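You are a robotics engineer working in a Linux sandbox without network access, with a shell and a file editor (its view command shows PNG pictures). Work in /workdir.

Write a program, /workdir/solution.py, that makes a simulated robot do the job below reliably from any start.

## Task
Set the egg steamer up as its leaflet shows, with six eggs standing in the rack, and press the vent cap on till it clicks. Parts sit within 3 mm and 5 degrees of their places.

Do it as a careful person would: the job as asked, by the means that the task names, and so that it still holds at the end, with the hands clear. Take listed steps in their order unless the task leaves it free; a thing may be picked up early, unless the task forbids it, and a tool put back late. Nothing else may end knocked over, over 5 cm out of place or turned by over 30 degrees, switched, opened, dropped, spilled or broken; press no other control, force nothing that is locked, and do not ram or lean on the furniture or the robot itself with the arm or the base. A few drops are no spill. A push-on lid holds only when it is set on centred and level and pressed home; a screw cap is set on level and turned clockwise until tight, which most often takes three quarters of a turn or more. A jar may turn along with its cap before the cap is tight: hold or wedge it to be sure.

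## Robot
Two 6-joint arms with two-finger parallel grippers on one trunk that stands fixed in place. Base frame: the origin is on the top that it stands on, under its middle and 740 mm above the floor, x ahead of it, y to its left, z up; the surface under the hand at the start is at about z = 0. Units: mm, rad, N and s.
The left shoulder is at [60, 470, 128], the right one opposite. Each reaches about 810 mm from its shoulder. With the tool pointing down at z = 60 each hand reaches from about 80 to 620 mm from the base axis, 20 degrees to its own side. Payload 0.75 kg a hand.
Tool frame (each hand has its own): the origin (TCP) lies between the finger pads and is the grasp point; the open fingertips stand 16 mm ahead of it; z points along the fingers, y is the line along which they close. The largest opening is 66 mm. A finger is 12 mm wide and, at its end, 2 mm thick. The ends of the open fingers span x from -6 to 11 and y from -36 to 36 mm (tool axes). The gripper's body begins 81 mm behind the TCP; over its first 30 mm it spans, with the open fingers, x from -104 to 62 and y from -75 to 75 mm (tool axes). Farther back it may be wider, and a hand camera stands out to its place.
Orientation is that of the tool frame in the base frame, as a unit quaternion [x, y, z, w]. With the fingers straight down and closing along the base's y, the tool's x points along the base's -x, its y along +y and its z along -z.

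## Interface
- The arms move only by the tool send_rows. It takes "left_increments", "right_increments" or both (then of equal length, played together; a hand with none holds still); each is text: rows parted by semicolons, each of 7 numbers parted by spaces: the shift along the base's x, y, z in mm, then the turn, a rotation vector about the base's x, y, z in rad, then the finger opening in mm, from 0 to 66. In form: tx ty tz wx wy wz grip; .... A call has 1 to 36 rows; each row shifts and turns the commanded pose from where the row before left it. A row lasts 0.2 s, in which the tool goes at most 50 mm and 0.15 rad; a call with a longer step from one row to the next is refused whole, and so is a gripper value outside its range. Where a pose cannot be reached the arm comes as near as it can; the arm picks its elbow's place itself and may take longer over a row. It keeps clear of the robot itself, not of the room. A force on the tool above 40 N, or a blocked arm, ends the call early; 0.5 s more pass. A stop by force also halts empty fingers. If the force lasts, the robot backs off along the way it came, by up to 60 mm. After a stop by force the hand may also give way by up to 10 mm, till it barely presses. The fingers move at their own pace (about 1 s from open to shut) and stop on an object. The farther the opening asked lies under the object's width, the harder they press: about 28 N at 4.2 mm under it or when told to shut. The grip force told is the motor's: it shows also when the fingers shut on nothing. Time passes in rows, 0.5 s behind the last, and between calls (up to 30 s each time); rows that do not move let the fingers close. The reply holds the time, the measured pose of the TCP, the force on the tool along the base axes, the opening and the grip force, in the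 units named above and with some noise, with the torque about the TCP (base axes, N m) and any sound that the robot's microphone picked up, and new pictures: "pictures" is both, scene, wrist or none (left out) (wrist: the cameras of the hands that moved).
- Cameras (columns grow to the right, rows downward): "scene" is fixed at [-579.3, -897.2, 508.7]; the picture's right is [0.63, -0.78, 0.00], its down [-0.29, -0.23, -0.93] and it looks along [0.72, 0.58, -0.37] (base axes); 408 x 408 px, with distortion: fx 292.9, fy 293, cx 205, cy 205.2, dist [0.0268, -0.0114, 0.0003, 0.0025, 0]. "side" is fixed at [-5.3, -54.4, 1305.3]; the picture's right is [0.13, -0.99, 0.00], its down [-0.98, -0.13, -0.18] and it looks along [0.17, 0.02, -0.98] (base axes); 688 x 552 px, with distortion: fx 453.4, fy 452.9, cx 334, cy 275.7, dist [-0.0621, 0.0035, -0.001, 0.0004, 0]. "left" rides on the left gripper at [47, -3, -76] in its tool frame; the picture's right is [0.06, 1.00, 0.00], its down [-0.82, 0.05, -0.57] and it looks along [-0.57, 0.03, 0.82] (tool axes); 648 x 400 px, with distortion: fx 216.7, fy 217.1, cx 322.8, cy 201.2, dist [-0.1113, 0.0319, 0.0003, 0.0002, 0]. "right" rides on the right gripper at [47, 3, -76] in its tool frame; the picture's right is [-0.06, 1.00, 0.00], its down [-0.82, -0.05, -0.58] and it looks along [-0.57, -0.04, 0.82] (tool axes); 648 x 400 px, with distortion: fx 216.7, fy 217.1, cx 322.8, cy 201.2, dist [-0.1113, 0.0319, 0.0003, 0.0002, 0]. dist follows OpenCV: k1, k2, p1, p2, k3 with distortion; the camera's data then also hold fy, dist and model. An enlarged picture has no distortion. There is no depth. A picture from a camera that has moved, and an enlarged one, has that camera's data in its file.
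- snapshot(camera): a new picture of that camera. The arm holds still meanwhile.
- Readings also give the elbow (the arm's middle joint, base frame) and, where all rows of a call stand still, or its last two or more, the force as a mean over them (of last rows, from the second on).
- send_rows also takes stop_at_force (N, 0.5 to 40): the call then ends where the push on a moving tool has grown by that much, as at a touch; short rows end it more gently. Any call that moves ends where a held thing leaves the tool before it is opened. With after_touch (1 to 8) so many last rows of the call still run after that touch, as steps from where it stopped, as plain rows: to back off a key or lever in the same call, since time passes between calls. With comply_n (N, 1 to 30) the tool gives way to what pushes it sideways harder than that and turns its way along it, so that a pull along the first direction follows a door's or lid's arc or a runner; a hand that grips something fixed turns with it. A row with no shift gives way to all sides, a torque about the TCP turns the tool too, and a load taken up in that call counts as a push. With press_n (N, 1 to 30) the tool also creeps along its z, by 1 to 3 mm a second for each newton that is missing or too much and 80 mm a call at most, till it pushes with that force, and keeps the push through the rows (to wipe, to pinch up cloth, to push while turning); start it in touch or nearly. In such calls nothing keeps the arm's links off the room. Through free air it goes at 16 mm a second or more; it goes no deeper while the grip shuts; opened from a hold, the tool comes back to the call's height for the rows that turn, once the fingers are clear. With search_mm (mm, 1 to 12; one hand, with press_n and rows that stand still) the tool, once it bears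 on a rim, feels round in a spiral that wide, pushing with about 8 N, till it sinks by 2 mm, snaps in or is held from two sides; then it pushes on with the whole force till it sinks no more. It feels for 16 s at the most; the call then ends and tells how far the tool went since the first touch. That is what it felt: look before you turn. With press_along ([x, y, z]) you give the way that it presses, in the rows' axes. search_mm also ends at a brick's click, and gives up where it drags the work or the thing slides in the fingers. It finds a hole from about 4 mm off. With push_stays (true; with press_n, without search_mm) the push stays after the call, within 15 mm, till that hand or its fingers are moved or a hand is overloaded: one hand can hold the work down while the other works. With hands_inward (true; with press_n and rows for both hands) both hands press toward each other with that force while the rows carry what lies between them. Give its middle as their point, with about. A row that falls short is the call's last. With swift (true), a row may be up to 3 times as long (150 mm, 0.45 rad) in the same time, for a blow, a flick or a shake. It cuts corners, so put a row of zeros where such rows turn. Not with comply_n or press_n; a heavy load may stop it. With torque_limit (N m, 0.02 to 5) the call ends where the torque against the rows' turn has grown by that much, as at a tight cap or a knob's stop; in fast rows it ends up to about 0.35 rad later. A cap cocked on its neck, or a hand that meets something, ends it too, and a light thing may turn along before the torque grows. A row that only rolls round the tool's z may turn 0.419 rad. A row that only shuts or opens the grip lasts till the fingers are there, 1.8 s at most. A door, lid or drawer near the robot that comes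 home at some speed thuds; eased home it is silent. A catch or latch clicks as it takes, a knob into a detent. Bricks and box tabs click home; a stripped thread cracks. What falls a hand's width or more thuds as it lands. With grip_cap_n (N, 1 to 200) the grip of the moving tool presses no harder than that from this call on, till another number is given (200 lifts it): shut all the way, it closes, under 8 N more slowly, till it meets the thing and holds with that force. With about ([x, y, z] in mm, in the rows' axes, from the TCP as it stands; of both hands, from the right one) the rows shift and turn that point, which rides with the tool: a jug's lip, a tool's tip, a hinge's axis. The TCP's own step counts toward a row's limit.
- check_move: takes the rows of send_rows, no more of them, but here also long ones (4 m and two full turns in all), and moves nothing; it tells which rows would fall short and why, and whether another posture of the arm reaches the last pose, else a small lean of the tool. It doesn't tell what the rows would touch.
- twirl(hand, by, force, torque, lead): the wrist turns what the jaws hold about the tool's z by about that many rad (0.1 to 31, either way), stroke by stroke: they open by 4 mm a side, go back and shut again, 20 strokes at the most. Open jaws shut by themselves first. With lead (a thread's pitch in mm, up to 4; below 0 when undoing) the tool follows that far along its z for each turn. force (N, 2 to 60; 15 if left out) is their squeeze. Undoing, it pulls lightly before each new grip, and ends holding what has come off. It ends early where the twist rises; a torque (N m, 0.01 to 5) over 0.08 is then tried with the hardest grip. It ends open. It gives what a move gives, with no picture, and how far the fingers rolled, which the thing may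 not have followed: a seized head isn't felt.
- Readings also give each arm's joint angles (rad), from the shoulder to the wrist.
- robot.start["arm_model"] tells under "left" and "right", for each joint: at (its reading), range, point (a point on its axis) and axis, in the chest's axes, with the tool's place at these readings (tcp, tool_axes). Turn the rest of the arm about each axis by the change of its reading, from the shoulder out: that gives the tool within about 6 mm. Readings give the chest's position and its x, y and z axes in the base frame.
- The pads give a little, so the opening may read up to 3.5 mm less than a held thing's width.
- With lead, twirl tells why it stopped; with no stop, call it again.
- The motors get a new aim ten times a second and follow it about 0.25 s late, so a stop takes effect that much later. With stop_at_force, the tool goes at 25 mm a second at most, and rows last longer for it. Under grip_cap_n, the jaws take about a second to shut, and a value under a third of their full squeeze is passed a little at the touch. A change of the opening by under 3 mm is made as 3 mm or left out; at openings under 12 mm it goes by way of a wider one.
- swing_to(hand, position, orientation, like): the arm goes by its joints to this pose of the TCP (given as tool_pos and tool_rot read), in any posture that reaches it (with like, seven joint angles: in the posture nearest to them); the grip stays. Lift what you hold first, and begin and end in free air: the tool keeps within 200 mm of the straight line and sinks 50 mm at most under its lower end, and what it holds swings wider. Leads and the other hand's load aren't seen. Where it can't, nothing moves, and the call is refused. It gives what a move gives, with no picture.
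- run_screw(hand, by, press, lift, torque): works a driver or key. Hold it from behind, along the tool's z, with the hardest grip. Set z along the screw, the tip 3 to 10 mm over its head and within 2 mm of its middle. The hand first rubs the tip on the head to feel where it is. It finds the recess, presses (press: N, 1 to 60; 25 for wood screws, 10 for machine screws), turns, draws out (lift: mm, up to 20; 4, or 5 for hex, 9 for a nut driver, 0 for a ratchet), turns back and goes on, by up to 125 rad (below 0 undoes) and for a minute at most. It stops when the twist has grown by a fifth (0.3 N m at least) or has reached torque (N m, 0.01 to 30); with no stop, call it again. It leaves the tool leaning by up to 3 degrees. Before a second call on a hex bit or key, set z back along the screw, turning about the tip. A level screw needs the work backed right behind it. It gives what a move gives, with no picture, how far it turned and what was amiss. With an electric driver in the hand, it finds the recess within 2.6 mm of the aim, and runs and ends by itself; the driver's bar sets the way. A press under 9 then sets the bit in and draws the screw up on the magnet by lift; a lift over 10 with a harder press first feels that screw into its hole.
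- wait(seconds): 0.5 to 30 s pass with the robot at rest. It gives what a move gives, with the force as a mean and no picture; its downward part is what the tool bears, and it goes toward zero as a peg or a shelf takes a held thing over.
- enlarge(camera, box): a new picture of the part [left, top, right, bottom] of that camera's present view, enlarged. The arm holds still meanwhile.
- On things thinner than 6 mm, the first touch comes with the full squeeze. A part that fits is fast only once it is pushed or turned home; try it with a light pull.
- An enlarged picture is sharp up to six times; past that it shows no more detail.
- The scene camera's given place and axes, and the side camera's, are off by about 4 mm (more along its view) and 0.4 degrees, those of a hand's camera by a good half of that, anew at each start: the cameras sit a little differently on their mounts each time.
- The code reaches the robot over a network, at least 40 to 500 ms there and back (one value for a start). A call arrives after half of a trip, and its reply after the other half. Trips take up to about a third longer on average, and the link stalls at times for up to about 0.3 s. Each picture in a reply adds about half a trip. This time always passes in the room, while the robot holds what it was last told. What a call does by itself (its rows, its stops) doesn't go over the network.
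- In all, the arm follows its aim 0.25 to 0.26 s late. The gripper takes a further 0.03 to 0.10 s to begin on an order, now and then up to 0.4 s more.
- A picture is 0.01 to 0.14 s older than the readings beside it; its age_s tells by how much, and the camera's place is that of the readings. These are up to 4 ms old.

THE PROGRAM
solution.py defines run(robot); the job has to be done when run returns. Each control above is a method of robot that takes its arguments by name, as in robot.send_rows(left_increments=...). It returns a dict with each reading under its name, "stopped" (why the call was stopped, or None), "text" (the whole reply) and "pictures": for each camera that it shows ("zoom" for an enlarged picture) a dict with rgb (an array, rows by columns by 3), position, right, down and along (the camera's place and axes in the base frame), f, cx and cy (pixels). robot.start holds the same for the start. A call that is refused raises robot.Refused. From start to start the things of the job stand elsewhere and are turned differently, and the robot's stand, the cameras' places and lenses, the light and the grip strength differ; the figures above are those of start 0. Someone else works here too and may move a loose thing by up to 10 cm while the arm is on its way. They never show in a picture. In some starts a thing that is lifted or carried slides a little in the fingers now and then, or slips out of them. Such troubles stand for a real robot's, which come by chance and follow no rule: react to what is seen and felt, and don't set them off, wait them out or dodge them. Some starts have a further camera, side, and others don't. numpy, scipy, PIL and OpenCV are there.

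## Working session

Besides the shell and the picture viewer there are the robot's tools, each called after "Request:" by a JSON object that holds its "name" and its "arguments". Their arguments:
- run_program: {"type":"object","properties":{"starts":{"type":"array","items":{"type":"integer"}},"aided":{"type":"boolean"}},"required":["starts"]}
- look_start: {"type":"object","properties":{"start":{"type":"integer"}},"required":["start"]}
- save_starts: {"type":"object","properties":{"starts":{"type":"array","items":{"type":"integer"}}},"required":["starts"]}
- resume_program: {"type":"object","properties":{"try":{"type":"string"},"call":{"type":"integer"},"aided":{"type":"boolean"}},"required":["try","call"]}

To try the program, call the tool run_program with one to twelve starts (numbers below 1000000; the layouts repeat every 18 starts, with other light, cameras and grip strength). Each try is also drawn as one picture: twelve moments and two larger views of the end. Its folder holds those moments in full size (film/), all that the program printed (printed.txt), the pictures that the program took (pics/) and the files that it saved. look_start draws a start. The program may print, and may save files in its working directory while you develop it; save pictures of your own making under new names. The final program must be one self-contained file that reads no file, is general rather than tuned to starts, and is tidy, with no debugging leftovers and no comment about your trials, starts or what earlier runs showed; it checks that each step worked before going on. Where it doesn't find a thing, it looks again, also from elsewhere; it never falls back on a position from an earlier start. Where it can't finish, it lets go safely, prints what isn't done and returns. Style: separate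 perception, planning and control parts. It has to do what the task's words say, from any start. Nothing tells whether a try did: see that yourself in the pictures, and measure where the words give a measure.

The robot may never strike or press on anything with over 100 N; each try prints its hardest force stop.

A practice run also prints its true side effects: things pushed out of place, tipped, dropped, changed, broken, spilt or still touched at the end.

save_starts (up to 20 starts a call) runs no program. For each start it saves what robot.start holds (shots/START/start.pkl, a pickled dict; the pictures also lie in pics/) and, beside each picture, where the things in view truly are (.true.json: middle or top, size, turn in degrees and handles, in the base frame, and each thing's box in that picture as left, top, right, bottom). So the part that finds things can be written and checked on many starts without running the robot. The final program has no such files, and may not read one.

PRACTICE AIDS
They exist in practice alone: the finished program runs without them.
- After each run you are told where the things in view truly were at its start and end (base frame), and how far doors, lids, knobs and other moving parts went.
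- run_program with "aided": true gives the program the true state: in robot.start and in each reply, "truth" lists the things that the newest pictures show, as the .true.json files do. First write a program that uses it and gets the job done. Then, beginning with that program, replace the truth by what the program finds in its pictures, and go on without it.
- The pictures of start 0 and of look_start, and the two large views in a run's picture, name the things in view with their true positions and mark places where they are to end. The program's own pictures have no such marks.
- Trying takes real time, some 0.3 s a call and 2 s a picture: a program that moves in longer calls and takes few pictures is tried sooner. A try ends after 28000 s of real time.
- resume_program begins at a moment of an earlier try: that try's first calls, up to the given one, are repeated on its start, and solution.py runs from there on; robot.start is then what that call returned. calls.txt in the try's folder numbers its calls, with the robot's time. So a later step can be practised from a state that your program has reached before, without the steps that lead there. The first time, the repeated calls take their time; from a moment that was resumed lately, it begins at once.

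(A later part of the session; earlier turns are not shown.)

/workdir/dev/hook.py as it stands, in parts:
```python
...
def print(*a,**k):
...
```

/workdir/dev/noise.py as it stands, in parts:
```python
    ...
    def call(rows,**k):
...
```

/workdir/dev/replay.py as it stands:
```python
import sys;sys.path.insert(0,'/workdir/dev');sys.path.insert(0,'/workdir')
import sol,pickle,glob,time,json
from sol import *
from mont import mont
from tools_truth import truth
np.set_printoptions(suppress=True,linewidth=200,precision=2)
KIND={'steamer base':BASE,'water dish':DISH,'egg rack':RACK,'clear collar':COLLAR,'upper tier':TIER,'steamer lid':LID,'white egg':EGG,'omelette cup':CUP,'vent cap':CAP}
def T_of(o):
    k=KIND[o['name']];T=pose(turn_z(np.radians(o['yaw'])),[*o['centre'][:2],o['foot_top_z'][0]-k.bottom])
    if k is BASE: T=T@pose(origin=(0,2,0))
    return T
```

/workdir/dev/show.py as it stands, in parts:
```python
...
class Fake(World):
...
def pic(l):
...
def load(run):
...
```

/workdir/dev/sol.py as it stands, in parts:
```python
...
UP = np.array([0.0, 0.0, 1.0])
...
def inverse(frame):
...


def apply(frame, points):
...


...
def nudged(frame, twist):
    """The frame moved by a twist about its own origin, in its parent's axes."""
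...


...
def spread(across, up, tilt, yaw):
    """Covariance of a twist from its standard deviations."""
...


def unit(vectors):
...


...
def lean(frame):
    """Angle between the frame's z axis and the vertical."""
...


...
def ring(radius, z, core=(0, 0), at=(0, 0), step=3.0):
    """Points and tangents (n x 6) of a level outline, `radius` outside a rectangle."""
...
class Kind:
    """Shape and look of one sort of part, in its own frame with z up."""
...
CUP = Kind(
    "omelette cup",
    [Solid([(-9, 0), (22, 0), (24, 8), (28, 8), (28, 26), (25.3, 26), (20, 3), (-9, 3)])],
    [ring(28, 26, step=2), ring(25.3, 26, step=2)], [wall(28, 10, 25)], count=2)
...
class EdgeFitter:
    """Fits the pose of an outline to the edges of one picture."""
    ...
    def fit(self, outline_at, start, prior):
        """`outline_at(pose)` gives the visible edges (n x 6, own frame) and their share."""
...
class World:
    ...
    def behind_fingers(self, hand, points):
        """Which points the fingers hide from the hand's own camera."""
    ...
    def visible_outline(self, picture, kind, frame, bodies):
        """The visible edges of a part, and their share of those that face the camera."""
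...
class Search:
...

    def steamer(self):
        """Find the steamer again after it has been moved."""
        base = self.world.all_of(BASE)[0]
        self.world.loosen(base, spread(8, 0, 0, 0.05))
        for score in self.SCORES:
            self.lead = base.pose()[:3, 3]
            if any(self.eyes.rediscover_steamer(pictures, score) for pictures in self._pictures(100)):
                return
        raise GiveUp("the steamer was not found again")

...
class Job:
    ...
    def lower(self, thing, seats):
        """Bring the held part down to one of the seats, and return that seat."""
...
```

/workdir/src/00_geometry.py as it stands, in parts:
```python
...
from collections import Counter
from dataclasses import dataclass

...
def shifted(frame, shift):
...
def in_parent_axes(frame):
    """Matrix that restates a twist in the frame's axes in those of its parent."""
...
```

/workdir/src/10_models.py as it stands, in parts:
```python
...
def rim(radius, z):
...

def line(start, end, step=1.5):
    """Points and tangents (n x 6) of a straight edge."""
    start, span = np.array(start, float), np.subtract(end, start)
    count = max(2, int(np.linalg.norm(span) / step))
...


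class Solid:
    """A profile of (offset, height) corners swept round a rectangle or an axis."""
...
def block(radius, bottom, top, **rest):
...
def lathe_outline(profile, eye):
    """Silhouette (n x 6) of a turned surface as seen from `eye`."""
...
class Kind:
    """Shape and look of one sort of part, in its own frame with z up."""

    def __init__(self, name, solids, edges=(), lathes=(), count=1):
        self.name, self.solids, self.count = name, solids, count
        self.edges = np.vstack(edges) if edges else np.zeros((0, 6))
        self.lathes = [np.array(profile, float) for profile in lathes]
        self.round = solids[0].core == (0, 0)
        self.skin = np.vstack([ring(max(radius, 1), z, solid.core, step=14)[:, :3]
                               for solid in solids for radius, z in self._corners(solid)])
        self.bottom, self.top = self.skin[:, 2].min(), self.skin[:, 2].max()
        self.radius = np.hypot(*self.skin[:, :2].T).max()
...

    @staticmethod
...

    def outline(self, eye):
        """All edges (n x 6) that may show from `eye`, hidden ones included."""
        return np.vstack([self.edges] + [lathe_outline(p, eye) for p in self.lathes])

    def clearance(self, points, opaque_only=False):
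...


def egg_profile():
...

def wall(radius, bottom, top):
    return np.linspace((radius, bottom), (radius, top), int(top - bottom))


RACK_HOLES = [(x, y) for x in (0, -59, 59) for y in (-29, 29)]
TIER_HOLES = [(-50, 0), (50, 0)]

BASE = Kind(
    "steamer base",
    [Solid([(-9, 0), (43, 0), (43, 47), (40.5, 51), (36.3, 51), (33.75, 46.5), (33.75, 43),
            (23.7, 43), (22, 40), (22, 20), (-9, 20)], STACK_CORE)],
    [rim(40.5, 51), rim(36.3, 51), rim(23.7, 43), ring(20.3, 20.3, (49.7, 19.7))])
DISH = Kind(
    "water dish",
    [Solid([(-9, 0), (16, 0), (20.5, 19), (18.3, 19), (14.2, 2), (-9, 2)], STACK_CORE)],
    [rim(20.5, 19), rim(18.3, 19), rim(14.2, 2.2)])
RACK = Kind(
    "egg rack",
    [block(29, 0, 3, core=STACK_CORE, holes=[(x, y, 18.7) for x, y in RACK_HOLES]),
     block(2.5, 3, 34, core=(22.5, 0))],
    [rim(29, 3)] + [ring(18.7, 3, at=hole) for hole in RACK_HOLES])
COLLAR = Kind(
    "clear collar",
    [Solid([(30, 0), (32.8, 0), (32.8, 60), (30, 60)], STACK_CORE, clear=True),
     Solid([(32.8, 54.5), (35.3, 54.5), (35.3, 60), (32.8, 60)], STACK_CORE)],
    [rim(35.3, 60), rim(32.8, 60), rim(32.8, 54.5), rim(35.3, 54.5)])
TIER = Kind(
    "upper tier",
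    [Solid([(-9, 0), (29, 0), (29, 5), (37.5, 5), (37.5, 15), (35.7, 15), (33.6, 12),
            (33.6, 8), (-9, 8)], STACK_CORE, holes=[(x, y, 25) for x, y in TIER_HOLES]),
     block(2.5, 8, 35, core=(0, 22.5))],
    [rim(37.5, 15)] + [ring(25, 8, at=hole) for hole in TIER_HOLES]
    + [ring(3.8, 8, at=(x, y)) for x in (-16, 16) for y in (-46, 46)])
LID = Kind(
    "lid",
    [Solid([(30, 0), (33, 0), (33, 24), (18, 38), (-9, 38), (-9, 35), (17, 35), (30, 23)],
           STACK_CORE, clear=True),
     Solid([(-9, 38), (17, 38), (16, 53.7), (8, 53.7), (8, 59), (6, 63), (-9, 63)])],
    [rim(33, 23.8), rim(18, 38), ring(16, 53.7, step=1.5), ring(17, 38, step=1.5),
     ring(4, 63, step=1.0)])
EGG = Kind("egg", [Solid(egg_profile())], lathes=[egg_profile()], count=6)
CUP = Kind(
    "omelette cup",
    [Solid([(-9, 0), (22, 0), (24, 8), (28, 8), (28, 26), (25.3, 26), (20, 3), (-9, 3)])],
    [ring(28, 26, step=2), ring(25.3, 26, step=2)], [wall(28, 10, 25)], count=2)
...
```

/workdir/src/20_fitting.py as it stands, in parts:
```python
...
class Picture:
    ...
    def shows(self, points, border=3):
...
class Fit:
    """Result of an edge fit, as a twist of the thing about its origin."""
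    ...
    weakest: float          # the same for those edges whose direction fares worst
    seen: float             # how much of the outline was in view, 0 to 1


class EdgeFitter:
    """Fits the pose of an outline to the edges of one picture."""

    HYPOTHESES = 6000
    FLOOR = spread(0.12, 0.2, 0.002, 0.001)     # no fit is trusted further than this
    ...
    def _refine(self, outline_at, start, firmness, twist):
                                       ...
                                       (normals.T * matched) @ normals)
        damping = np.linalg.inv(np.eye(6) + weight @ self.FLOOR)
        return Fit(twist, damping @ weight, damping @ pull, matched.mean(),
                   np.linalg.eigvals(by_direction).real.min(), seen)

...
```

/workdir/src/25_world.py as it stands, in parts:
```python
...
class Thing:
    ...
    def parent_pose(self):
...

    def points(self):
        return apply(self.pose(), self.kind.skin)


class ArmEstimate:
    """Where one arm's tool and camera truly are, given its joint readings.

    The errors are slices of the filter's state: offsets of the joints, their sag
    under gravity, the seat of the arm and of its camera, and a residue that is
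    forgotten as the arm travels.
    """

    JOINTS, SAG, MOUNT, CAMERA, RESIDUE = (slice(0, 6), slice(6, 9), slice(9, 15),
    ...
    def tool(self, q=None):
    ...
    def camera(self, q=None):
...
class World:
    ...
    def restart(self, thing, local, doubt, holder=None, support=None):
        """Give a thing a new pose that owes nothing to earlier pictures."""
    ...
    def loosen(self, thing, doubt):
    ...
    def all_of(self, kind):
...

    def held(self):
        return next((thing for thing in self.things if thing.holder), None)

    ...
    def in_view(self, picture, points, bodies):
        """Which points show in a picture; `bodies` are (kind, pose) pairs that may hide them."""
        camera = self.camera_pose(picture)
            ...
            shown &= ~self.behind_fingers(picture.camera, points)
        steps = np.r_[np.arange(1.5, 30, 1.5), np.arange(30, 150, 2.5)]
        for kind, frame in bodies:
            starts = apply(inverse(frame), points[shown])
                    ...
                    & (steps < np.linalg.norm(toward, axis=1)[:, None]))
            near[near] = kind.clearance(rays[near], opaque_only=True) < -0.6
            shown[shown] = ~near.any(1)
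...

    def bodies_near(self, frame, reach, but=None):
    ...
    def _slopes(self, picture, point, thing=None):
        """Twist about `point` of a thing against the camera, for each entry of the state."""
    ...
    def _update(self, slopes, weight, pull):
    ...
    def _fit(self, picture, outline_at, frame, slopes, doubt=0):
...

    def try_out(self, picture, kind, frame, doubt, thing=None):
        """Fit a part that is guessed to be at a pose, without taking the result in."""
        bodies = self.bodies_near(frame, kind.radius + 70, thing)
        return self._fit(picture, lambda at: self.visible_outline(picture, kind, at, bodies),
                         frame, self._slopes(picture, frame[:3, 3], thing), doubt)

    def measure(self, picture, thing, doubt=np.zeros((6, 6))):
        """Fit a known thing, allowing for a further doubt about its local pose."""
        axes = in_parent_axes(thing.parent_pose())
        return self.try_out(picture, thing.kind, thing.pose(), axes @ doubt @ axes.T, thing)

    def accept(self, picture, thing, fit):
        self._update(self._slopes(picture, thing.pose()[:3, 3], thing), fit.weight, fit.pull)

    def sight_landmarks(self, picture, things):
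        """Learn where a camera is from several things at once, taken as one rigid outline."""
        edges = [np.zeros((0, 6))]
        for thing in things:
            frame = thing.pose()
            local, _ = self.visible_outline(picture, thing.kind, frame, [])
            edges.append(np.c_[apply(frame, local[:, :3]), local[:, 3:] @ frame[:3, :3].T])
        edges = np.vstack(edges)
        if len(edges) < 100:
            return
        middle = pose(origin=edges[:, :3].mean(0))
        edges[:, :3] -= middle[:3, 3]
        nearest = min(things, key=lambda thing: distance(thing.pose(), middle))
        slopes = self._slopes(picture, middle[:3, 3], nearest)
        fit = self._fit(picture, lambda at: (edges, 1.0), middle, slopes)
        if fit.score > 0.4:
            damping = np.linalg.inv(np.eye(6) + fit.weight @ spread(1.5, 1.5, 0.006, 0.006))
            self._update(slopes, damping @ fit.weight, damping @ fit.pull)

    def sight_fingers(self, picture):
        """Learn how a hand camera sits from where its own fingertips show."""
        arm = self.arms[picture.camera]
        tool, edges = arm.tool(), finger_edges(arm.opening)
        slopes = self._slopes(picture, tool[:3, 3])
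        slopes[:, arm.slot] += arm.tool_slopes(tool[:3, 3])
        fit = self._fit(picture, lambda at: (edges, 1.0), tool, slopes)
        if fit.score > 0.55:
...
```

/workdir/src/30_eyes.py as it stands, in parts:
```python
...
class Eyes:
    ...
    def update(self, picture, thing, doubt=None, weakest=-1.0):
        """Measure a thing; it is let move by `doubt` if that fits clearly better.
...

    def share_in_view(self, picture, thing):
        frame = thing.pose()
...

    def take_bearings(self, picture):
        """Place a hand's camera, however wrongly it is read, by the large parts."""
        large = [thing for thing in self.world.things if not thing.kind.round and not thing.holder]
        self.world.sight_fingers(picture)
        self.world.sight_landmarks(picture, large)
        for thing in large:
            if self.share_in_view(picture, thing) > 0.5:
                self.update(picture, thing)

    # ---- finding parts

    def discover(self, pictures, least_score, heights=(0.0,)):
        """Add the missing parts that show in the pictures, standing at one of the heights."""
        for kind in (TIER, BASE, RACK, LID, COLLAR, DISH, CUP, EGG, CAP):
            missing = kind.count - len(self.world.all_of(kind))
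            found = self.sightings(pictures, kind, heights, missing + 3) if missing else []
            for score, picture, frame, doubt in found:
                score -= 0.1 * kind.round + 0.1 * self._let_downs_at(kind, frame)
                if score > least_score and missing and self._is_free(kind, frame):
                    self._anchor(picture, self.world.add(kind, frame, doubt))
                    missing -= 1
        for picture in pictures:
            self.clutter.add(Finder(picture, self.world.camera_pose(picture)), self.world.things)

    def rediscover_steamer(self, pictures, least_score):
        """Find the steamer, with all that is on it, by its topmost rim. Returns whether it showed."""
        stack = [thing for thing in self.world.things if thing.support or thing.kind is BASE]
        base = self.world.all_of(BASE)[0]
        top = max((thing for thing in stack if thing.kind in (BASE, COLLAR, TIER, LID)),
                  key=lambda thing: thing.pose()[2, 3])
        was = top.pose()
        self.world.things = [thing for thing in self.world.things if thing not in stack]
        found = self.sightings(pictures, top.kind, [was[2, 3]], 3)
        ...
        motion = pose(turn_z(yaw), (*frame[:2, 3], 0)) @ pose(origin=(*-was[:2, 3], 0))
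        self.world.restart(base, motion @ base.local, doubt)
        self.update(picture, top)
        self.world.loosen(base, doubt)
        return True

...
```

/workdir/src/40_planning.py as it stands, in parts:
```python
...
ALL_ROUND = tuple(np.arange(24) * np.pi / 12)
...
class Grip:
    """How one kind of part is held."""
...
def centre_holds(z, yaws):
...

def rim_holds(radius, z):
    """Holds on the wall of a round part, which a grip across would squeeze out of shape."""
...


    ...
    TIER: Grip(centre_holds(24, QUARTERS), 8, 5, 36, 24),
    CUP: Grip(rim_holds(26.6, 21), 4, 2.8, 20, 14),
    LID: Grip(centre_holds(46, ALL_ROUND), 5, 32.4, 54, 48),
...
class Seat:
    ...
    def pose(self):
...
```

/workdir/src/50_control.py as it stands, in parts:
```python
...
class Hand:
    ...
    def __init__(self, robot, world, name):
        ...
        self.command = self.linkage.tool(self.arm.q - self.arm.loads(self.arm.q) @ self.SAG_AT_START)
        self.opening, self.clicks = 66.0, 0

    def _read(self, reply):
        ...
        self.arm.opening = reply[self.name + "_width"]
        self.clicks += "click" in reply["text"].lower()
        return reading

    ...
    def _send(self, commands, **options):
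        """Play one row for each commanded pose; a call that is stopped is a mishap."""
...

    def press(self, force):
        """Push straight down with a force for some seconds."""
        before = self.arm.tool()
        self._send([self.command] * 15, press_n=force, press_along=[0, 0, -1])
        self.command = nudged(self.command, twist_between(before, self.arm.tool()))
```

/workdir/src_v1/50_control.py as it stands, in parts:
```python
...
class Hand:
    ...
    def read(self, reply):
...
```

```bash
cd /workdir && dev/lg 023_start3 111 170 | grep -v "wide" | head -80; python dev/tr.py 023_start3 111 131 136 138 147 156 165 169 base rack collar
```

```text
 111 #111 left base sc 0.81 wk 0.57 seen 0.37 [0.3 -0.4 0.2] [0 0 0]
 111 -> base | err [5.7 -0.4 -0.8] lean 0 tt 0 ye -0.0
 111 #111 left rack sc 0.80 wk 0.72 seen 0.84 [-0.1 0.1 -0.1] [0 0.3 -0.2]
 111 -> rack | err [1.7 -0.3 -0.4] lean 0 tt 0 ye -0.2
 111 SEATED rack [0.1 0.1 -0.1] [0.3 0.4] lean 0.3 yaw -0.2
 111 PLAN collar [250 -240 0] right cost 4.9 tilt 0.00 
 114 #114 right tier sc 0.87 wk 0.80 seen 0.98 [0.3 0.8 0.2] [0 0 0]
 114 -> tier | err [2.5 -0.8 -0.3] lean 0 tt 0 ye -0.4
 114 #114 right lid sc 0.59 wk 0.43 seen 0.89 [-0.1 -0.2 -0.8] [0 -0.1 0]
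 114 -> lid | err [1.8 -0.3 -0.7] lean 0 tt 0 ye 0.0
 114 #114 right collar sc 0.70 wk 0.63 seen 0.63 [-0.2 -0.2 0.4] [0.1 0 -0.1]
 114 -> collar | err [1.8 -0.4 0.1] lean 0 tt 0 ye -0.1
 116 #116 right tier sc 0.87 wk 0.79 seen 0.93 [-0.5 -1.1 0.2] [-0.1 0 -0.1]
 116 -> tier | err [2.5 -0.8 -0.2] lean 0 tt 0 ye -0.4
 116 #116 right lid sc 0.67 wk 0.61 seen 0.72 [0.1 0.1 0.8] [0.2 -0.1 -0.1]
 116 -> lid | err [1.7 -0.4 -0.6] lean 0 tt 0 ye 0.0
 116 #116 right collar sc 0.71 wk 0.64 seen 0.51 [0.4 -0.1 -0.2] [0 0 0]
 116 -> collar | err [1.9 -0.5 0.1] lean 0 tt 0 ye -0.1
 118 #118 right tier sc 0.81 wk 0.76 seen 0.87 [-0.1 0.8 0.4] [0 -0.1 0]
 118 -> tier | err [2.4 -0.7 -0.2] lean 0 tt 0 ye -0.4
 118 #118 right base sc 0.62 wk 0.50 seen 0.54 [-0.5 -0.6 -1.2] [-0.3 0 0.1]
 118 -> base | err [5.8 -0.4 -0.9] lean 0 tt 0 ye 0.0
 118 #118 right rack sc 0.81 wk 0.68 seen 0.99 [0.5 0.8 1.2] [-0.3 0.1 -0.1]
 118 -> rack | err [1.9 0.2 0.2] lean 1 tt 0 ye -0.2
 118 #118 right lid sc 0.49 wk 0.46 seen 0.68 [0.5 -0.2 0] [0.1 0 0]
 118 -> lid | err [1.9 -0.3 -0.7] lean 0 tt 0 ye 0.0
 118 #118 right collar sc 0.69 wk 0.60 seen 0.58 [0.3 -0.4 0.2] [0 0.2 0]
 118 -> collar | err [2 -0.6 0] lean 0 tt 0 ye -0.1
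 120 #120 right collar sc 0.76 wk 0.51 seen 0.51 [-0.2 0.6 -0.4] [0.1 0.1 -0.3]
 120 -> collar | err [1.9 -0.3 0] lean 0 tt 0 ye -0.3
 121 fingers (28,) 28.1 0.1
 123 #123 right collar sc 0.79 wk 0.54 seen 0.38 [0.1 -0.3 0.1] [0 0 0.1]
 123 -> collar | err [2 -0.5 0] lean 0 tt 0 ye -0.3
 124 settle 1.2/1.5 calls 1 [-0.3 -1 -1.1] [0 0 -0.3] F [-0.2, 0.6, 5.1]
 125 fingers (0, 200) 2.7 33.0
 127 #127 right collar held sc 0.64 wk 0.41 seen 0.17 [-1.2 1.9 -2.3] [1.7 1.8 0]
 127 -> collar | err [2 0.7 0.2] lean 3 tt 2 ye -0.2
 129 #129 right collar held sc 0.72 wk 0.51 seen 0.18 [0.5 -1 -0.5] [-0.6 -0.3 -0.3]
 129 -> collar | err [2.4 -0.3 0.4] lean 0 tt 1 ye -0.5
 129 #129 right base sc 0.55 wk 0.27 seen 0.31 [-0.5 0.6 1.8] [0.2 -0.2 -0.1]
 129 -> base | err [0.8 0.5 -0.8] lean 0 tt 0 ye -0.5
 131 #131 right collar held sc 0.77 wk 0.56 seen 0.18 [0.1 -0.1 -0.2] [-0.2 -0.1 0]
 131 -> collar | err [2.5 -0.2 -0.5] lean 1 tt 1 ye -0.4
 131 #131 right base sc 0.61 wk 0.32 seen 0.18 [1.2 -0.1 0.4] [0 0.1 0.1]
 131 -> base | err [4.3 -3.7 -0.8] lean 0 tt 0 ye -0.6
 135 settle 0.5/1.3 calls 4 [1.1 -0.4 3.1] [-0.1 0 0.1] F [1.9, 3.6, 10.2]
 136 #136 right collar held sc 0.70 wk 0.37 seen 0.18 [0.3 0.2 -0.1] [-0.3 -0.3 0.3]
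 136 -> collar | err [2.4 0.4 -2.8] lean 1 tt 3 ye -0.1
 136 #136 right base sc 0.70 wk 0.41 seen 0.17 [0.2 0.8 -0.1] [0 0 0.1]
 136 -> base | err [5.4 -3 -0.8] lean 0 tt 0 ye -0.5
 136 misfit collar [1.9 3.4] [-1 -1.2 2.6]
 138 #138 right collar held sc 0.75 wk 0.50 seen 0.18 [0.2 -0.8 -0.3] [-0.8 -0.2 -0.1]
 138 -> collar | err [2.5 0.1 -2] lean 1 tt 2 ye -0.4
 138 #138 right base sc 0.72 wk 0.45 seen 0.17 [0 0.2 0] [0 0 0.1]
 138 -> base | err [5.4 -2.8 -0.8] lean 0 tt 0 ye -0.4
 138 misfit collar [2.1 3.7] [-1.6 -1.3 2.3]
 140 #140 right collar held sc 0.75 wk 0.53 seen 0.18 [0 0 0] [-0.5 0 0.1]
 140 -> collar | err [2.4 -0.4 -2.6] lean 1 tt 3 ye 0.0
 140 #140 right base sc 0.72 wk 0.42 seen 0.17 [-0.1 0 -0.2] [0 0 0]
 140 -> base | err [5.4 -2.8 -0.8] lean 0 tt 0 ye -0.4
 144 settle 0.5/1.3 calls 4 [1 -0.1 2.6] [0.2 -0.2 -0.4] F [1.2, 5.0, 16.8]
 145 #145 right collar held sc 0.74 wk 0.46 seen 0.18 [0.4 -1.4 0.4] [-1 -0.4 -0.5]
 145 -> collar | err [3.3 0.3 -2.7] lean 1 tt 3 ye -0.2
 145 #145 right base sc 0.73 wk 0.43 seen 0.17 [0.2 -0.1 0.1] [0 0 0]
 145 -> base | err [5.5 -2.8 -0.8] lean 0 tt 0 ye -0.4
 145 misfit collar [2.6 4.3] [-1.4 -1.2 2.5]
 147 #147 right collar held sc 0.76 wk 0.49 seen 0.18 [0.1 -0.2 0] [-0.4 -0.1 0.2]
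 147 -> collar | err [2.5 -0.2 -1.9] lean 1 tt 2 ye -0.1
 147 #147 right base sc 0.74 wk 0.44 seen 0.16 [0 0 0.2] [0 0 0]
 147 -> base | err [5.4 -2.9 -0.8] lean 0 tt 0 ye -0.3
 147 misfit collar [1.6 2.1] [0.4 -1.3 1.3]
 149 #149 right collar held sc 0.76 wk 0.53 seen 0.18 [-0.3 0.3 -0.4] [-0.2 0.3 0.2]
 149 -> collar | err [3.4 -0.2 -2.1] lean 1 tt 3 ye -0.5
 149 #149 right base sc 0.71 wk 0.41 seen 0.17 [0.1 0 0] [0 0 0]
 149 -> base | err [5.5 -2.9 -0.8] lean 0 tt 0 ye -0.3
 153 settle 0.5/1.3 calls 4 [1 -0.7 2.2] [0.1 -0.3 -0.1] F [0.0, -1.6, 13.4]
 154 #154 right collar held sc 0.72 wk 0.44 seen 0.17 [0.3 -0.6 0.3] [-0.4 -0.4 -0.1]
 154 -> collar | err [3.4 0.2 -2.3] lean 1 tt 3 ye -0.5
 154 #154 right base sc 0.74 wk 0.44 seen 0.16 [0 0 0.2] [0 0 0]
 154 -> base | err [5.5 -2.9 -0.8] lean 0 tt 0 ye -0.3
#111 base [283, 0, 26] z[0.0, 51.0] y-90 t0; rack [285, 0, 60] z[43.0, 77.0] y-90 t0; collar [248, -240, 30] z[0.0, 60.0] y74 t0
#131 base [283, 0, 26] z[0.0, 51.0] y-90 t0; rack [285, 0, 60] z[43.0, 77.0] y-90 t0; collar [279, 2, 87] z[55.0, 119.0] y90 t1
#136 base [282, 0, 26] z[0.0, 51.0] y-90 t0; rack [284, -5, 60] z[43.0, 77.0] y-90 t0; collar [284, -4, 78] z[43.0, 113.0] y90 t3
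#138 base [282, 0, 26] z[0.0, 51.0] y-90 t0; rack [284, -5, 60] z[43.0, 77.0] y-90 t0; collar [284, -4, 77] z[43.0, 112.0] y90 t2
#147 base [282, 0, 26] z[0.0, 51.0] y-90 t0; rack [284, -5, 60] z[43.0, 77.0] y-90 t0; collar [284, -2, 76] z[43.0, 110.0] y90 t2
#156 base [282, 0, 26] z[0.0, 51.0] y-90 t0; rack [284, -5, 60] z[43.0, 77.0] y-90 t0; collar [284, -2, 76] z[43.0, 109.0] y90 t2
#165 base [282, 0, 26] z[0.0, 51.0] y-89 t0; rack [284, -5, 60] z[43.0, 77.0] y-89 t0; collar [284, -2, 75] z[43.0, 108.0] y90 t1
#169 base [282, 0, 26] z[0.0, 51.0] y-89 t0; rack [284, -5, 60] z[43.0, 77.0] y-89 t0; collar [284, -1, 75] z[43.0, 107.0] y90 t1
```

```bash
cd /workdir && python dev/show.py 023_start3 129 131 136 169
```

```text
(no output)
```

View /workdir/tmp/m0.png

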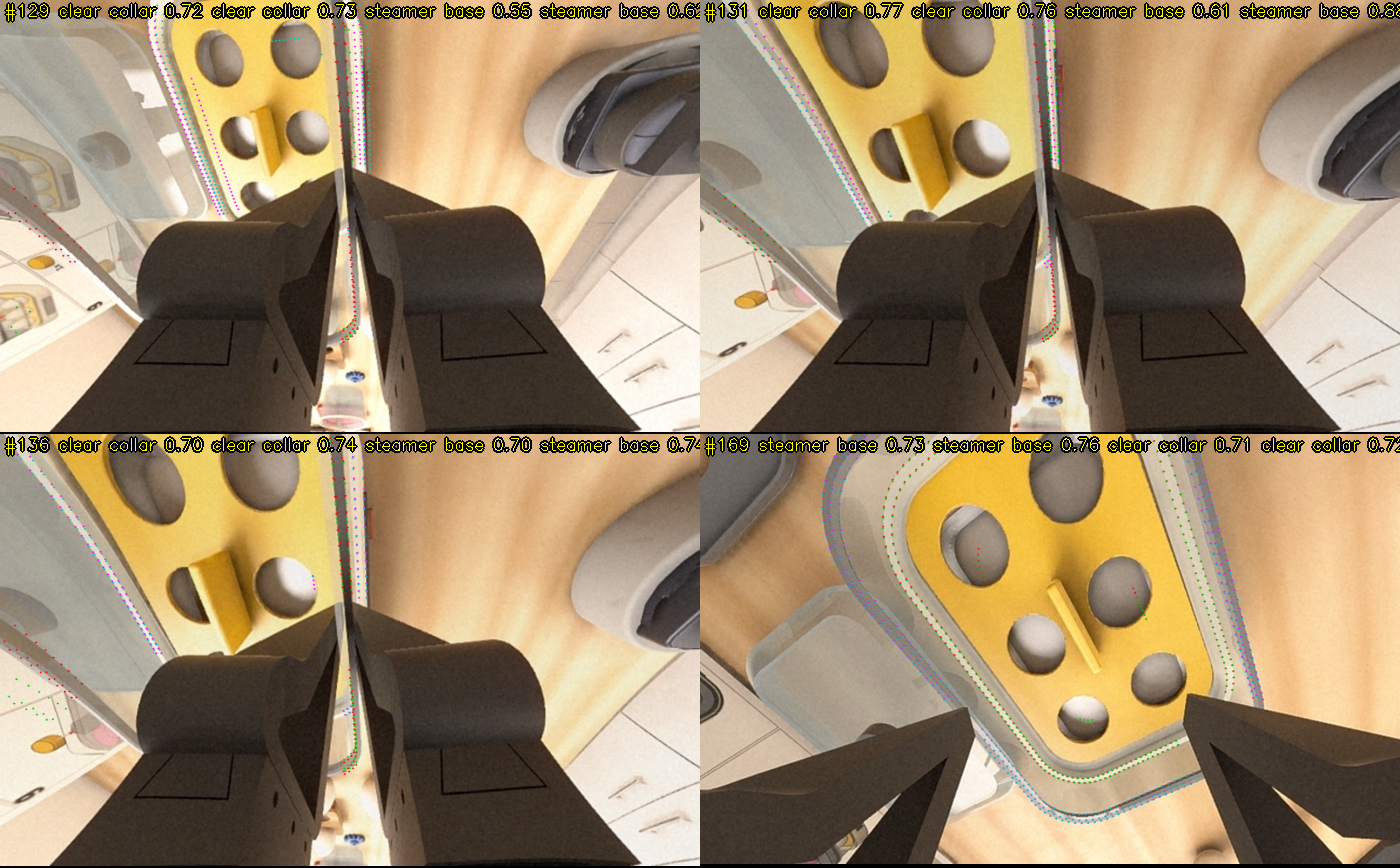

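```bash
cd /workdir && python - <<'EOF'
import pickle,numpy as np,sys
np.set_printoptions(suppress=True,precision=1,linewidth=200)
for r,a,b in(('023_start10',550,575),('023_start3',758,780)):
  for m in pickle.load(open(f'runs/{r}/moves.pkl','rb')):
    if a<=m['call']<=b: print(m['call'],m['n'],m['err'][:3],np.degrees(m['err'][3:]),m['way'][:3],m['F'])
EOF
cat > tmp/b3.py <<'EOF'
import sys;sys.path.insert(0,'/workdir/dev')
from bundle import *
for run in('016_start10','016_start13'):
  seen=set()
  for l in load(run):
    if l['kind']=='omelette cup' and l['held'] and l['n'] not in seen and l['opening']>45 and (l['opening'] not in seen):
        seen|={l['n'],l['opening']};p=pic(l);res=[]
        K=Kind('c',CUP.solids,[ring(28.05,26,step=2),ring(25.2,26,step=2)])
        for s in np.arange(.84,1.01,.015):
            def out(at):
                e,sh=Fake(l).visible_outline(p,K,at,[]);eye=apply(inverse(at),l['camT'][:3,3])
                f=ring(28.1,7.2,step=2);f=f[(np.cross(f[:,3:],UP)*unit(eye-f[:,:3])).sum(1)>.1];f=f[~Fake(l).behind_fingers(l['cam'],apply(at,f[:,:3]))]
                e=np.vstack([e,f]);y=at[:3,:3].T@l['tool'][:3,1];M=np.eye(3)-(1-s)*np.outer(y,y)
                return np.c_[e[:,:3]@M,unit(e[:,3:]@M)],sh
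            f=EdgeFitter(p,l['camT']).fit(out,l['T0'],spread(4,4,.12,.01));res.append((f.score,s,nudged(l['T0'],f.twist)))
        sc,s,T=max(res,key=lambda r:r[0]);tr=[o for o in l['pic']['truth'] if o['name']=='omelette cup'];mid=apply(T,(0,0,13));o=min(tr,key=lambda o:np.linalg.norm(mid-o['centre']))
        print(run,l['n'],'open',l['opening'],'best width %.1f sc %.2f'%(56*s,sc),'err',mid-o['centre'],'lean %.0f tt %s'%(np.degrees(lean(T)),o['tilt']),'in tool',apply(inverse(l['tool']),apply(T,(0,0,21))))
EOF
python tmp/b3.py
```

```text
551 3 [-0.3  0.8 -0.9] [-0.2  0.  -0. ] [  1.4   0.4 -56.8] [6.1, 16.0, 4.7]
553 1 [ 0.9 -0.  -0.8] [ 0.1  0.  -0.3] [  0.3  -0.8 -15.1] [3.6, 16.8, 3.5]
554 2 [ 0.5 -0.  -0.6] [0. 0. 0.] [-0.9  0.   0.8] [5.5, 16.1, 3.1]
560 3 [ -0.1   0.7 -45.1] [-4.2  2.3 -0.6] [ 0.  0. 45.] [-4.2, -11.7, -3.6]
561 7 [  0.6   2.1 -48.1] [3.3 2.6 0.2] [  3.9 -20.2  88.2] [6.6, 16.5, 5.3]
563 3 [  0.4   0.9 -52.8] [2.5 2.4 0.2] [ 0.  0. 45.] [-1.2, -2.5, -5.0]
564 7 [  0.4  -0.9 -49.4] [2.7 1.4 0.4] [-2.6  4.  56.3] [2.7, 6.6, -0.5]
567 2 [ -1.1  -0.5 -32.1] [ 4.   0.5 -0.4] [  5.9  11.4 -22.1] [-5.8, -15.0, 6.3]
569 1 [ -1.    0.5 -14.6] [ 4.8 -0.  -0.9] [ 1.8  1.1 14.5] [-4.0, -7.5, 27.7]
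570 2 [ -1.3  -0.5 -14.7] [ 4.7 -0.4  0.2] [ 1.  -0.5 14.6] [-1.7, 1.6, 15.8]
571 2 [ -1.2  -0.4 -14.7] [ 4.4 -0.2  0.2] [ 1.3  0.5 14.7] [-1.2, -0.4, 16.7]
573 2 [  0.6  -0.7 -34.4] [2.3 0.5 0.2] [ 0.  0. 35.] [-5.8, -12.1, 0.6]
575 7 [  1.7  -0.2 -40.4] [1.2 1.  0.8] [-2.5 -0.7 77.5] [-0.5, -3.5, -5.3]
759 3 [ 1.1  0.9 -0.5] [-0.  -0.2 -0.2] [  0.6  -3.  -56.3] [7.1, 13.1, 2.6]
761 1 [ 0.3 -0.1  0.3] [-0.1  0.3 -0.3] [ -1.1  -0.9 -15.4] [7.2, 12.0, 2.3]
767 3 [ -0.8  -2.8 -45. ] [-4.6  3.   0.3] [ 0.  0. 45.] [-3.3, -8.7, 2.4]
768 7 [ -2.2  -3.3 -55.2] [ 2.6 -5.2 -0.6] [-23.3 -38.1  89.7] [6.2, 12.8, 4.6]
770 3 [  0.7  -1.  -64.3] [ 1.4 -4.4 -0.4] [ 0.  0. 45.] [1.3, 0.3, -3.7]
771 7 [ -1.3  -3.8 -51.2] [ 5.2  0.2 -0.5] [11.8 20.  76. ] [-1.6, -2.2, -3.5]
774 2 [  2.1  -3.7 -36. ] [ 6.1 -0.2 -0.5] [  1.   34.4 -19.7] [-4.1, -12.2, 9.0]
776 2 [  1.7  -2.6 -15.7] [ 8.1 -1.  -0.7] [-1.7 12.5 16.9] [-8.0, -18.4, 21.0]
777 2 [  1.5  -1.8 -15.9] [ 7.6 -0.9 -0.3] [-1.7  2.6 15.7] [2.8, 2.7, 18.5]
778 2 [  1.3  -1.4 -16.2] [ 7.  -0.7 -0.3] [-1.5  1.8 15.9] [3.7, 3.7, 18.1]
780 2 [  1.8   2.1 -33.9] [ 5.1  0.6 -0.1] [ 0.  0. 35.] [-3.6, -9.4, 6.4]
016_start10 387 open 49.3 best width 49.6 sc 0.95 err [ 0.84 -0.56 -0.34] lean 1 tt 1 in tool [ 1.64 -0.07  9.12]
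016_start10 450 open 49.0 best width 49.6 sc 0.96 err [ 1.22  0.32 -1.1 ] lean 22 tt 23 in tool [ 2.52  0.07 10.45]
016_start10 480 open 48.6 best width 49.6 sc 0.92 err [ 0.62 -0.57 -1.11] lean 17 tt 17 in tool [ 2.23  0.29 12.52]
016_start10 484 open 48.3 best width 49.6 sc 0.80 err [ 0.77 -0.76 -1.48] lean 10 tt 10 in tool [ 2.18 -0.17 13.  ]
016_start13 502 open 50.8 best width 52.1 sc 0.94 err [ 7.24  0.71 -0.8 ] lean 0 tt 0 in tool [2.15 0.04 9.33]
016_start13 532 open 51.2 best width 51.2 sc 0.89 err [3.14 0.06 0.27] lean 6 tt 7 in tool [2.25 0.06 7.87]
016_start13 559 open 50.0 best width 50.4 sc 0.91 err [ 3.33  0.22 -0.22] lean 9 tt 9 in tool [ 3.4  -0.06 10.63]
016_start13 598 open 49.2 best width 49.6 sc 0.88 err [ 6.84 -0.43  0.01] lean 1 tt 0 in tool [ 2.62 -0.03  9.66]
016_start13 608 open 50.4 best width 52.9 sc 0.47 err [7.29 0.87 4.8 ] lean 4 tt 46 in tool [ 3.6  -2.81 -4.35]
```

```bash
cd /workdir
python - <<'EOF'
import re
def sub(path,a,b):
    s=open(path).read();assert s.count(a)==1,(path,a,s.count(a));open(path,'w').write(s.replace(a,b))
M='src/10_models.py'
sub(M,'''def line(start, end''','''def hollow(edges):
    """The same outline, run the other way round: that of a wall which faces inward."""
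    return edges * (1, 1, 1, -1, -1, -1)


def line(start, end''')
sub(M,'''    """Shape and look of one sort of part, in its own frame with z up."""

    def __init__(self, name, solids, edges=(), lathes=(), count=1):
        self.name, self.solids, self.count = name, solids, count
        self.edges = np.vstack(edges) if edges else np.zeros((0, 6))
''','''    """Shape and look of one sort of part, in its own frame with z up.

    `edges` are the top edges of walls, `feet` their lower edges, `lathes` the profiles
    of turned surfaces. A `soft` part is flattened by a grip.
    """

    def __init__(self, name, solids, edges=(), feet=(), lathes=(), count=1, soft=False):
        self.name, self.solids, self.count, self.soft = name, solids, count, soft
        self.edges, self.feet = (np.vstack([np.zeros((0, 6)), *some]) for some in (edges, feet))
''')
sub(M,'''        return np.vstack([self.edges] + [lathe_outline(p, eye) for p in self.lathes])
''','''        facing = (np.cross(self.feet[:, 3:], UP) * unit(eye - self.feet[:, :3])).sum(1) > 0.1
        return np.vstack([self.edges, self.feet[facing]] + [lathe_outline(p, eye) for p in self.lathes])
''')
s=open(M).read();a=s.index('RACK_HOLES = ');b=s.index('PARTS = ')
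s=s[:a]+'''RACK_HOLES = [(x, y) for x in (0, -59, 59) for y in (-29, 29)]
TIER_HOLES = [(-50, 0), (50, 0)]
TIER_VENTS = [(x, y) for x in (-15.8, 15.8) for y in (-45.9, 45.9)]

BASE = Kind(
    "steamer base",
    [Solid([(-9, 0), (43, 0), (43, 47), (40.5, 51), (36.4, 51), (33.75, 46.5), (33.75, 43),
            (23.9, 43), (22, 40), (22, 20), (-9, 20)], STACK_CORE)],
    [rim(40.55, 51), rim(36.45, 51), rim(23.9, 43), ring(20.3, 20.3, (49.7, 19.7))])
DISH = Kind(
    "water dish",
    [Solid([(-9, 0), (16, 0), (20.5, 19), (18.1, 19), (14.1, 2.8), (-9, 2.8)], STACK_CORE)],
    [rim(20.5, 19), rim(18.1, 19), rim(14.1, 2.8)])
RACK = Kind(
    "egg rack",
    [block(29, 0, 3, core=STACK_CORE, holes=[(x, y, 18.6) for x, y in RACK_HOLES]),
     block(2.5, 3, 34, core=(22.5, 0))],
    [rim(29, 3)] + [ring(18.55, 3, at=hole) for hole in RACK_HOLES],
    [hollow(ring(18.65, -0.2, at=hole)) for hole in RACK_HOLES])
COLLAR = Kind(
    "clear collar",
    [Solid([(30, 0), (33, 0), (33, 60), (30, 60)], STACK_CORE, clear=True),
     Solid([(33, 54), (35.5, 54), (35.5, 60), (33, 60)], STACK_CORE)],
    [rim(35.5, 60), rim(33, 60)], [hollow(rim(33, 54)), rim(35.5, 54)])
TIER = Kind(
    "upper tier",
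    [Solid([(-9, 6.7), (27, 6.7), (27, 0), (29, 0), (29, 6.7), (37.5, 6.7), (37.5, 15), (35.7, 15),
            (33.6, 12), (33.6, 9.5), (-9, 9.5)], STACK_CORE,
           holes=[(x, y, 25) for x, y in TIER_HOLES] + [(x, y, 3.8) for x, y in TIER_VENTS]),
     block(2.5, 8, 35, core=(0, 22.5))],
    [rim(37.5, 15)] + [ring(25.3, 9.5, at=hole) for hole in TIER_HOLES]
    + [ring(3.7, 9.2, at=vent) for vent in TIER_VENTS],
    [hollow(ring(25.05, 6.5, at=hole)) for hole in TIER_HOLES]
    + [hollow(ring(3.8, 6.6, at=vent)) for vent in TIER_VENTS])
LID = Kind(
    "lid",
    [Solid([(30, 0), (33, 0), (33, 24), (18, 38), (-9, 38), (-9, 35), (17, 35), (30, 23)],
           STACK_CORE, clear=True),
     Solid([(-9, 38), (17, 38), (16, 53.7), (8, 53.7), (8, 59), (6, 63), (-9, 63)])],
    [rim(33, 23.8), rim(18, 37.9), ring(15.9, 53.7, step=1.5), ring(3.85, 63, step=1.0)],
    [ring(16.85, 37.8, step=1.5)])
EGG = Kind("egg", [Solid(egg_profile())], lathes=[egg_profile()], count=6)
CUP = Kind(
    "omelette cup",
    [Solid([(-9, 0), (22, 0), (24, 7), (28, 7), (28, 26), (25.2, 26), (22.3, 10), (20, 3), (-9, 3)])],
    [ring(28.05, 26, step=2), ring(25.2, 26, step=2)],
    [ring(28.1, 7.2, step=2), hollow(ring(20.1, 3.5, step=4))], count=2, soft=True)
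CAP = Kind(
    "vent cap", [block(15, 0, 16)], [ring(14.2, 16, step=1.5)], [ring(14.9, 1.5, step=1.5)],
    [np.linspace((15, 2), (15, 14), 7)])
'''+s[b:]
s=s.replace('''def wall(radius, bottom, top):
    return np.linspace((radius, bottom), (radius, top), int(top - bottom))


''','')
open(M,'w').write(s)

W='src/25_world.py'
sub(W,'''    def points(self):
        return apply(self.pose(), self.kind.skin)
''','''    def points(self):
        return apply(self.pose(), self.kind.skin)

    def as_gripped(self, edges):
        """An outline (n x 6) as it looks now: a soft part is flattened between the fingers."""
        if not (self.holder and self.kind.soft):
            return edges
        across = self.local[1, :3]
        squeeze = 1 - (self.holder.opening + 0.7) / (2 * self.kind.radius)
        flatten = np.eye(3) - squeeze * np.outer(across, across)
        return np.c_[edges[:, :3] @ flatten, unit(edges[:, 3:] @ flatten)]
''')
sub(W,'''    def held(self):''','''    def steamer(self):
        """The base and all that is seated on it."""
        return self.all_of(BASE) + [thing for thing in self.things if thing.support]

    def held(self):''')
sub(W,'''        """Which points show in a picture; `bodies` are (kind, pose) pairs that may hide them."""''',
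'''        """Which points of the first of some (kind, pose) bodies show in a picture."""''')
sub(W,'''        steps = np.r_[np.arange(1.5, 30, 1.5), np.arange(30, 150, 2.5)]
        for kind, frame in bodies:''','''        steps = np.r_[np.arange(1.5, 30, 1.5), np.arange(30, 150, 2.5)]
        for other, (kind, frame) in enumerate(bodies):''')
sub(W,'''opaque_only=True) < -0.6''','''opaque_only=True) < (0.2 if other else -0.6)''')
s=open(W).read();a=s.index('    def try_out(');b=s.index('    def sight_fingers')
s=s[:a]+'''    def try_out(self, picture, kind, frame, doubt, thing=None):
        """Fit a part that is guessed to be at a pose, without taking the result in."""
        bodies = self.bodies_near(frame, kind.radius + 70, thing)

        def outline_at(at):
            edges, share = self.visible_outline(picture, kind, at, bodies)
            return thing.as_gripped(edges) if thing else edges, share

        return self._fit(picture, outline_at, frame, self._slopes(picture, frame[:3, 3], thing), doubt)

    def measure(self, picture, thing, doubt=np.zeros((6, 6))):
        """Fit a known thing, allowing for a further doubt about its local pose."""
        axes = in_parent_axes(thing.parent_pose())
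        return self.try_out(picture, thing.kind, thing.pose(), axes @ doubt @ axes.T, thing)

    def outline_of(self, picture, thing):
        """The visible edges of a known thing, and their share of those that face the camera."""
        frame = thing.pose()
        bodies = self.bodies_near(frame, thing.kind.radius + 70, thing)
        return self.visible_outline(picture, thing.kind, frame, bodies)

    def measure_together(self, picture, things, doubts):
        """Fit things as one rigid outline that moves with the first, once for each doubt.

        Such a fit is hard to mislead but not fine. There is none if too little shows.
        """
        frame, edges = things[0].pose(), []
        for thing in things:
            own, relative = self.outline_of(picture, thing)[0], inverse(frame) @ thing.pose()
            edges.append(np.c_[apply(relative, own[:, :3]), own[:, 3:] @ relative[:3, :3].T])
        edges = np.vstack(edges)
        slopes = self._slopes(picture, frame[:3, 3], things[0])
        for doubt in doubts if len(edges) > 80 else ():
            fit = self._fit(picture, lambda at: (edges, 1.0), frame, slopes, doubt)
            yield fit.blunted(spread(1.0, 1.0, 0.005, 0.005))

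    def accept(self, picture, thing, fit):
        self._update(self._slopes(picture, thing.pose()[:3, 3], thing), fit.weight, fit.pull)

'''+s[b:]
open(W,'w').write(s)

F='src/20_fitting.py'
sub(F,'''    seen: float             # how much of the outline was in view, 0 to 1
''','''    seen: float             # how much of the outline was in view, 0 to 1

    def blunted(self, doubt):
        """The same fit, trusted no further than a covariance."""
        damping = np.linalg.inv(np.eye(6) + self.weight @ doubt)
        return replace(self, weight=damping @ self.weight, pull=damping @ self.pull)
''')
sub(F,'''        damping = np.linalg.inv(np.eye(6) + weight @ self.FLOOR)
        return Fit(twist, damping @ weight, damping @ pull, matched.mean(),
                   np.linalg.eigvals(by_direction).real.min(), seen)''','''        weakest = np.linalg.eigvals(by_direction).real.min()
        return Fit(twist, weight, pull, matched.mean(), weakest, seen).blunted(self.FLOOR)''')
sub('src/00_geometry.py','from dataclasses import dataclass','from dataclasses import dataclass, replace')

E='src/30_eyes.py'
s=open(E).read();a=s.index('    def share_in_view(');b=s.index('    # ---- finding parts')
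s=s[:a]+'''    def take_bearings(self, picture):
        """Place a hand's camera, however wrongly it is read, by the large parts."""
        self.world.sight_fingers(picture)
        large = [thing for thing in self.world.things if not thing.kind.round and not thing.holder]
        large.sort(key=lambda thing: -self.world.outline_of(picture, thing)[1])
        for fit in self.world.measure_together(picture, large, [0]) if large else ():
            if fit.score > 0.4:
                self.world.accept(picture, large[0], fit)
        for thing in large:
            if self.world.outline_of(picture, thing)[1] > 0.5:
                self.update(picture, thing)

    def follow_steamer(self, picture):
        """Measure the steamer as a whole and part by part. Returns False if it has gone."""
        stack, moved = self.world.steamer(), spread(6, 0, 0, 0.04)
        fits = self.world.measure_together(picture, stack, [0, moved])
        fit = next(fits, None)
        if fit and fit.score < 0.6:
            wider = next(fits)
            if wider.score > max(0.5, fit.score + 0.15):
                self.world.loosen(stack[0], moved)
                fit = wider
        if fit and fit.score < 0.33:
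            return False
        if fit:
            self.world.accept(picture, stack[0], fit)
        for thing in stack:
            if not thing.kind.round and self.world.outline_of(picture, thing)[1] > 0.2:
                self.update(picture, thing, spread(2, 0, 0, 0.015) if thing.kind is RACK else None)
        return True

'''+s[b:]
s=s.replace('''        stack = [thing for thing in self.world.things if thing.support or thing.kind is BASE]
        base = self.world.all_of(BASE)[0]
''','''        stack = self.world.steamer()
''').replace('''        self.world.restart(base, motion @ base.local, doubt)
        self.update(picture, top)
        self.world.loosen(base, doubt)''','''        self.world.restart(stack[0], motion @ stack[0].local, doubt)
        self.update(picture, top)
        self.world.loosen(stack[0], doubt)''')
open(E,'w').write(s)

P='src/40_planning.py'
s=open(P).read();a=s.index('def rim_holds');b=s.index('GRIPS = ')
s=s[:a]+s[b:]
s=s.replace("Grip(rim_holds(26.6, 21), 4, 2.8, 20, 14),","Grip(centre_holds(19, ALL_ROUND), 6, 50, 66, 64, 4),")
open(P,'w').write(s)

C='src/50_control.py'
sub(C,'''        self.clicks += "click" in reply["text"].lower()
''','''        self.push = reply[self.name + "_contact_force"][2]
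        self.clicked |= any(sound in str(reply.get("heard")) for sound in ("snap", "click"))
''')
sub(C,"self.opening, self.clicks = 66.0, 0","self.opening, self.push, self.clicked = 66.0, 0.0, False")
s=open(C).read();a=s.index('    def press(')
s=s[:a]+'''    def press(self, force):
        """Push down ever harder, till something clicks or the force is reached, and ease off."""
        start, height = self.command, self.arm.tool()[2, 3]
        self.clicked = False
        for depth in np.arange(4, 70, 4):
            self._send([shifted(start, (lag - depth) * UP) for lag in (2, 0, 0, 0, 0)])
            if self.clicked or self.push > force:
                break
        sunk = height - self.arm.tool()[2, 3]
        self._send([shifted(start, -way * UP) for way in np.linspace(depth, sunk, 6)]
                   + [shifted(start, -sunk * UP)] * self.STILL_ROWS)


'''
open(C,'w').write(s)
EOF
grep -n "share_in_view\|sight_landmarks\|clicks\|clicked" src/*.py | grep -v "^src/50"
```

```text
src/00_geometry.py:4:omelette cups, lid, vent cap (pressed on until it clicks).
src/60_job.py:147:        self.surveyed = self.steamer_lost = self.clicked = False
src/60_job.py:173:            share = self.eyes.share_in_view(picture, thing)
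src/60_job.py:282:        """Press the cap down, harder each time, until it clicks."""
src/60_job.py:285:            if not hand.clicks:
src/60_job.py:287:        self.clicked = bool(hand.clicks)
src/60_job.py:315:        hand.clicks = 0
src/60_job.py:352:        if not self.clicked:
src/60_job.py:369:        print("The steamer is set up and its vent cap has clicked.")
```

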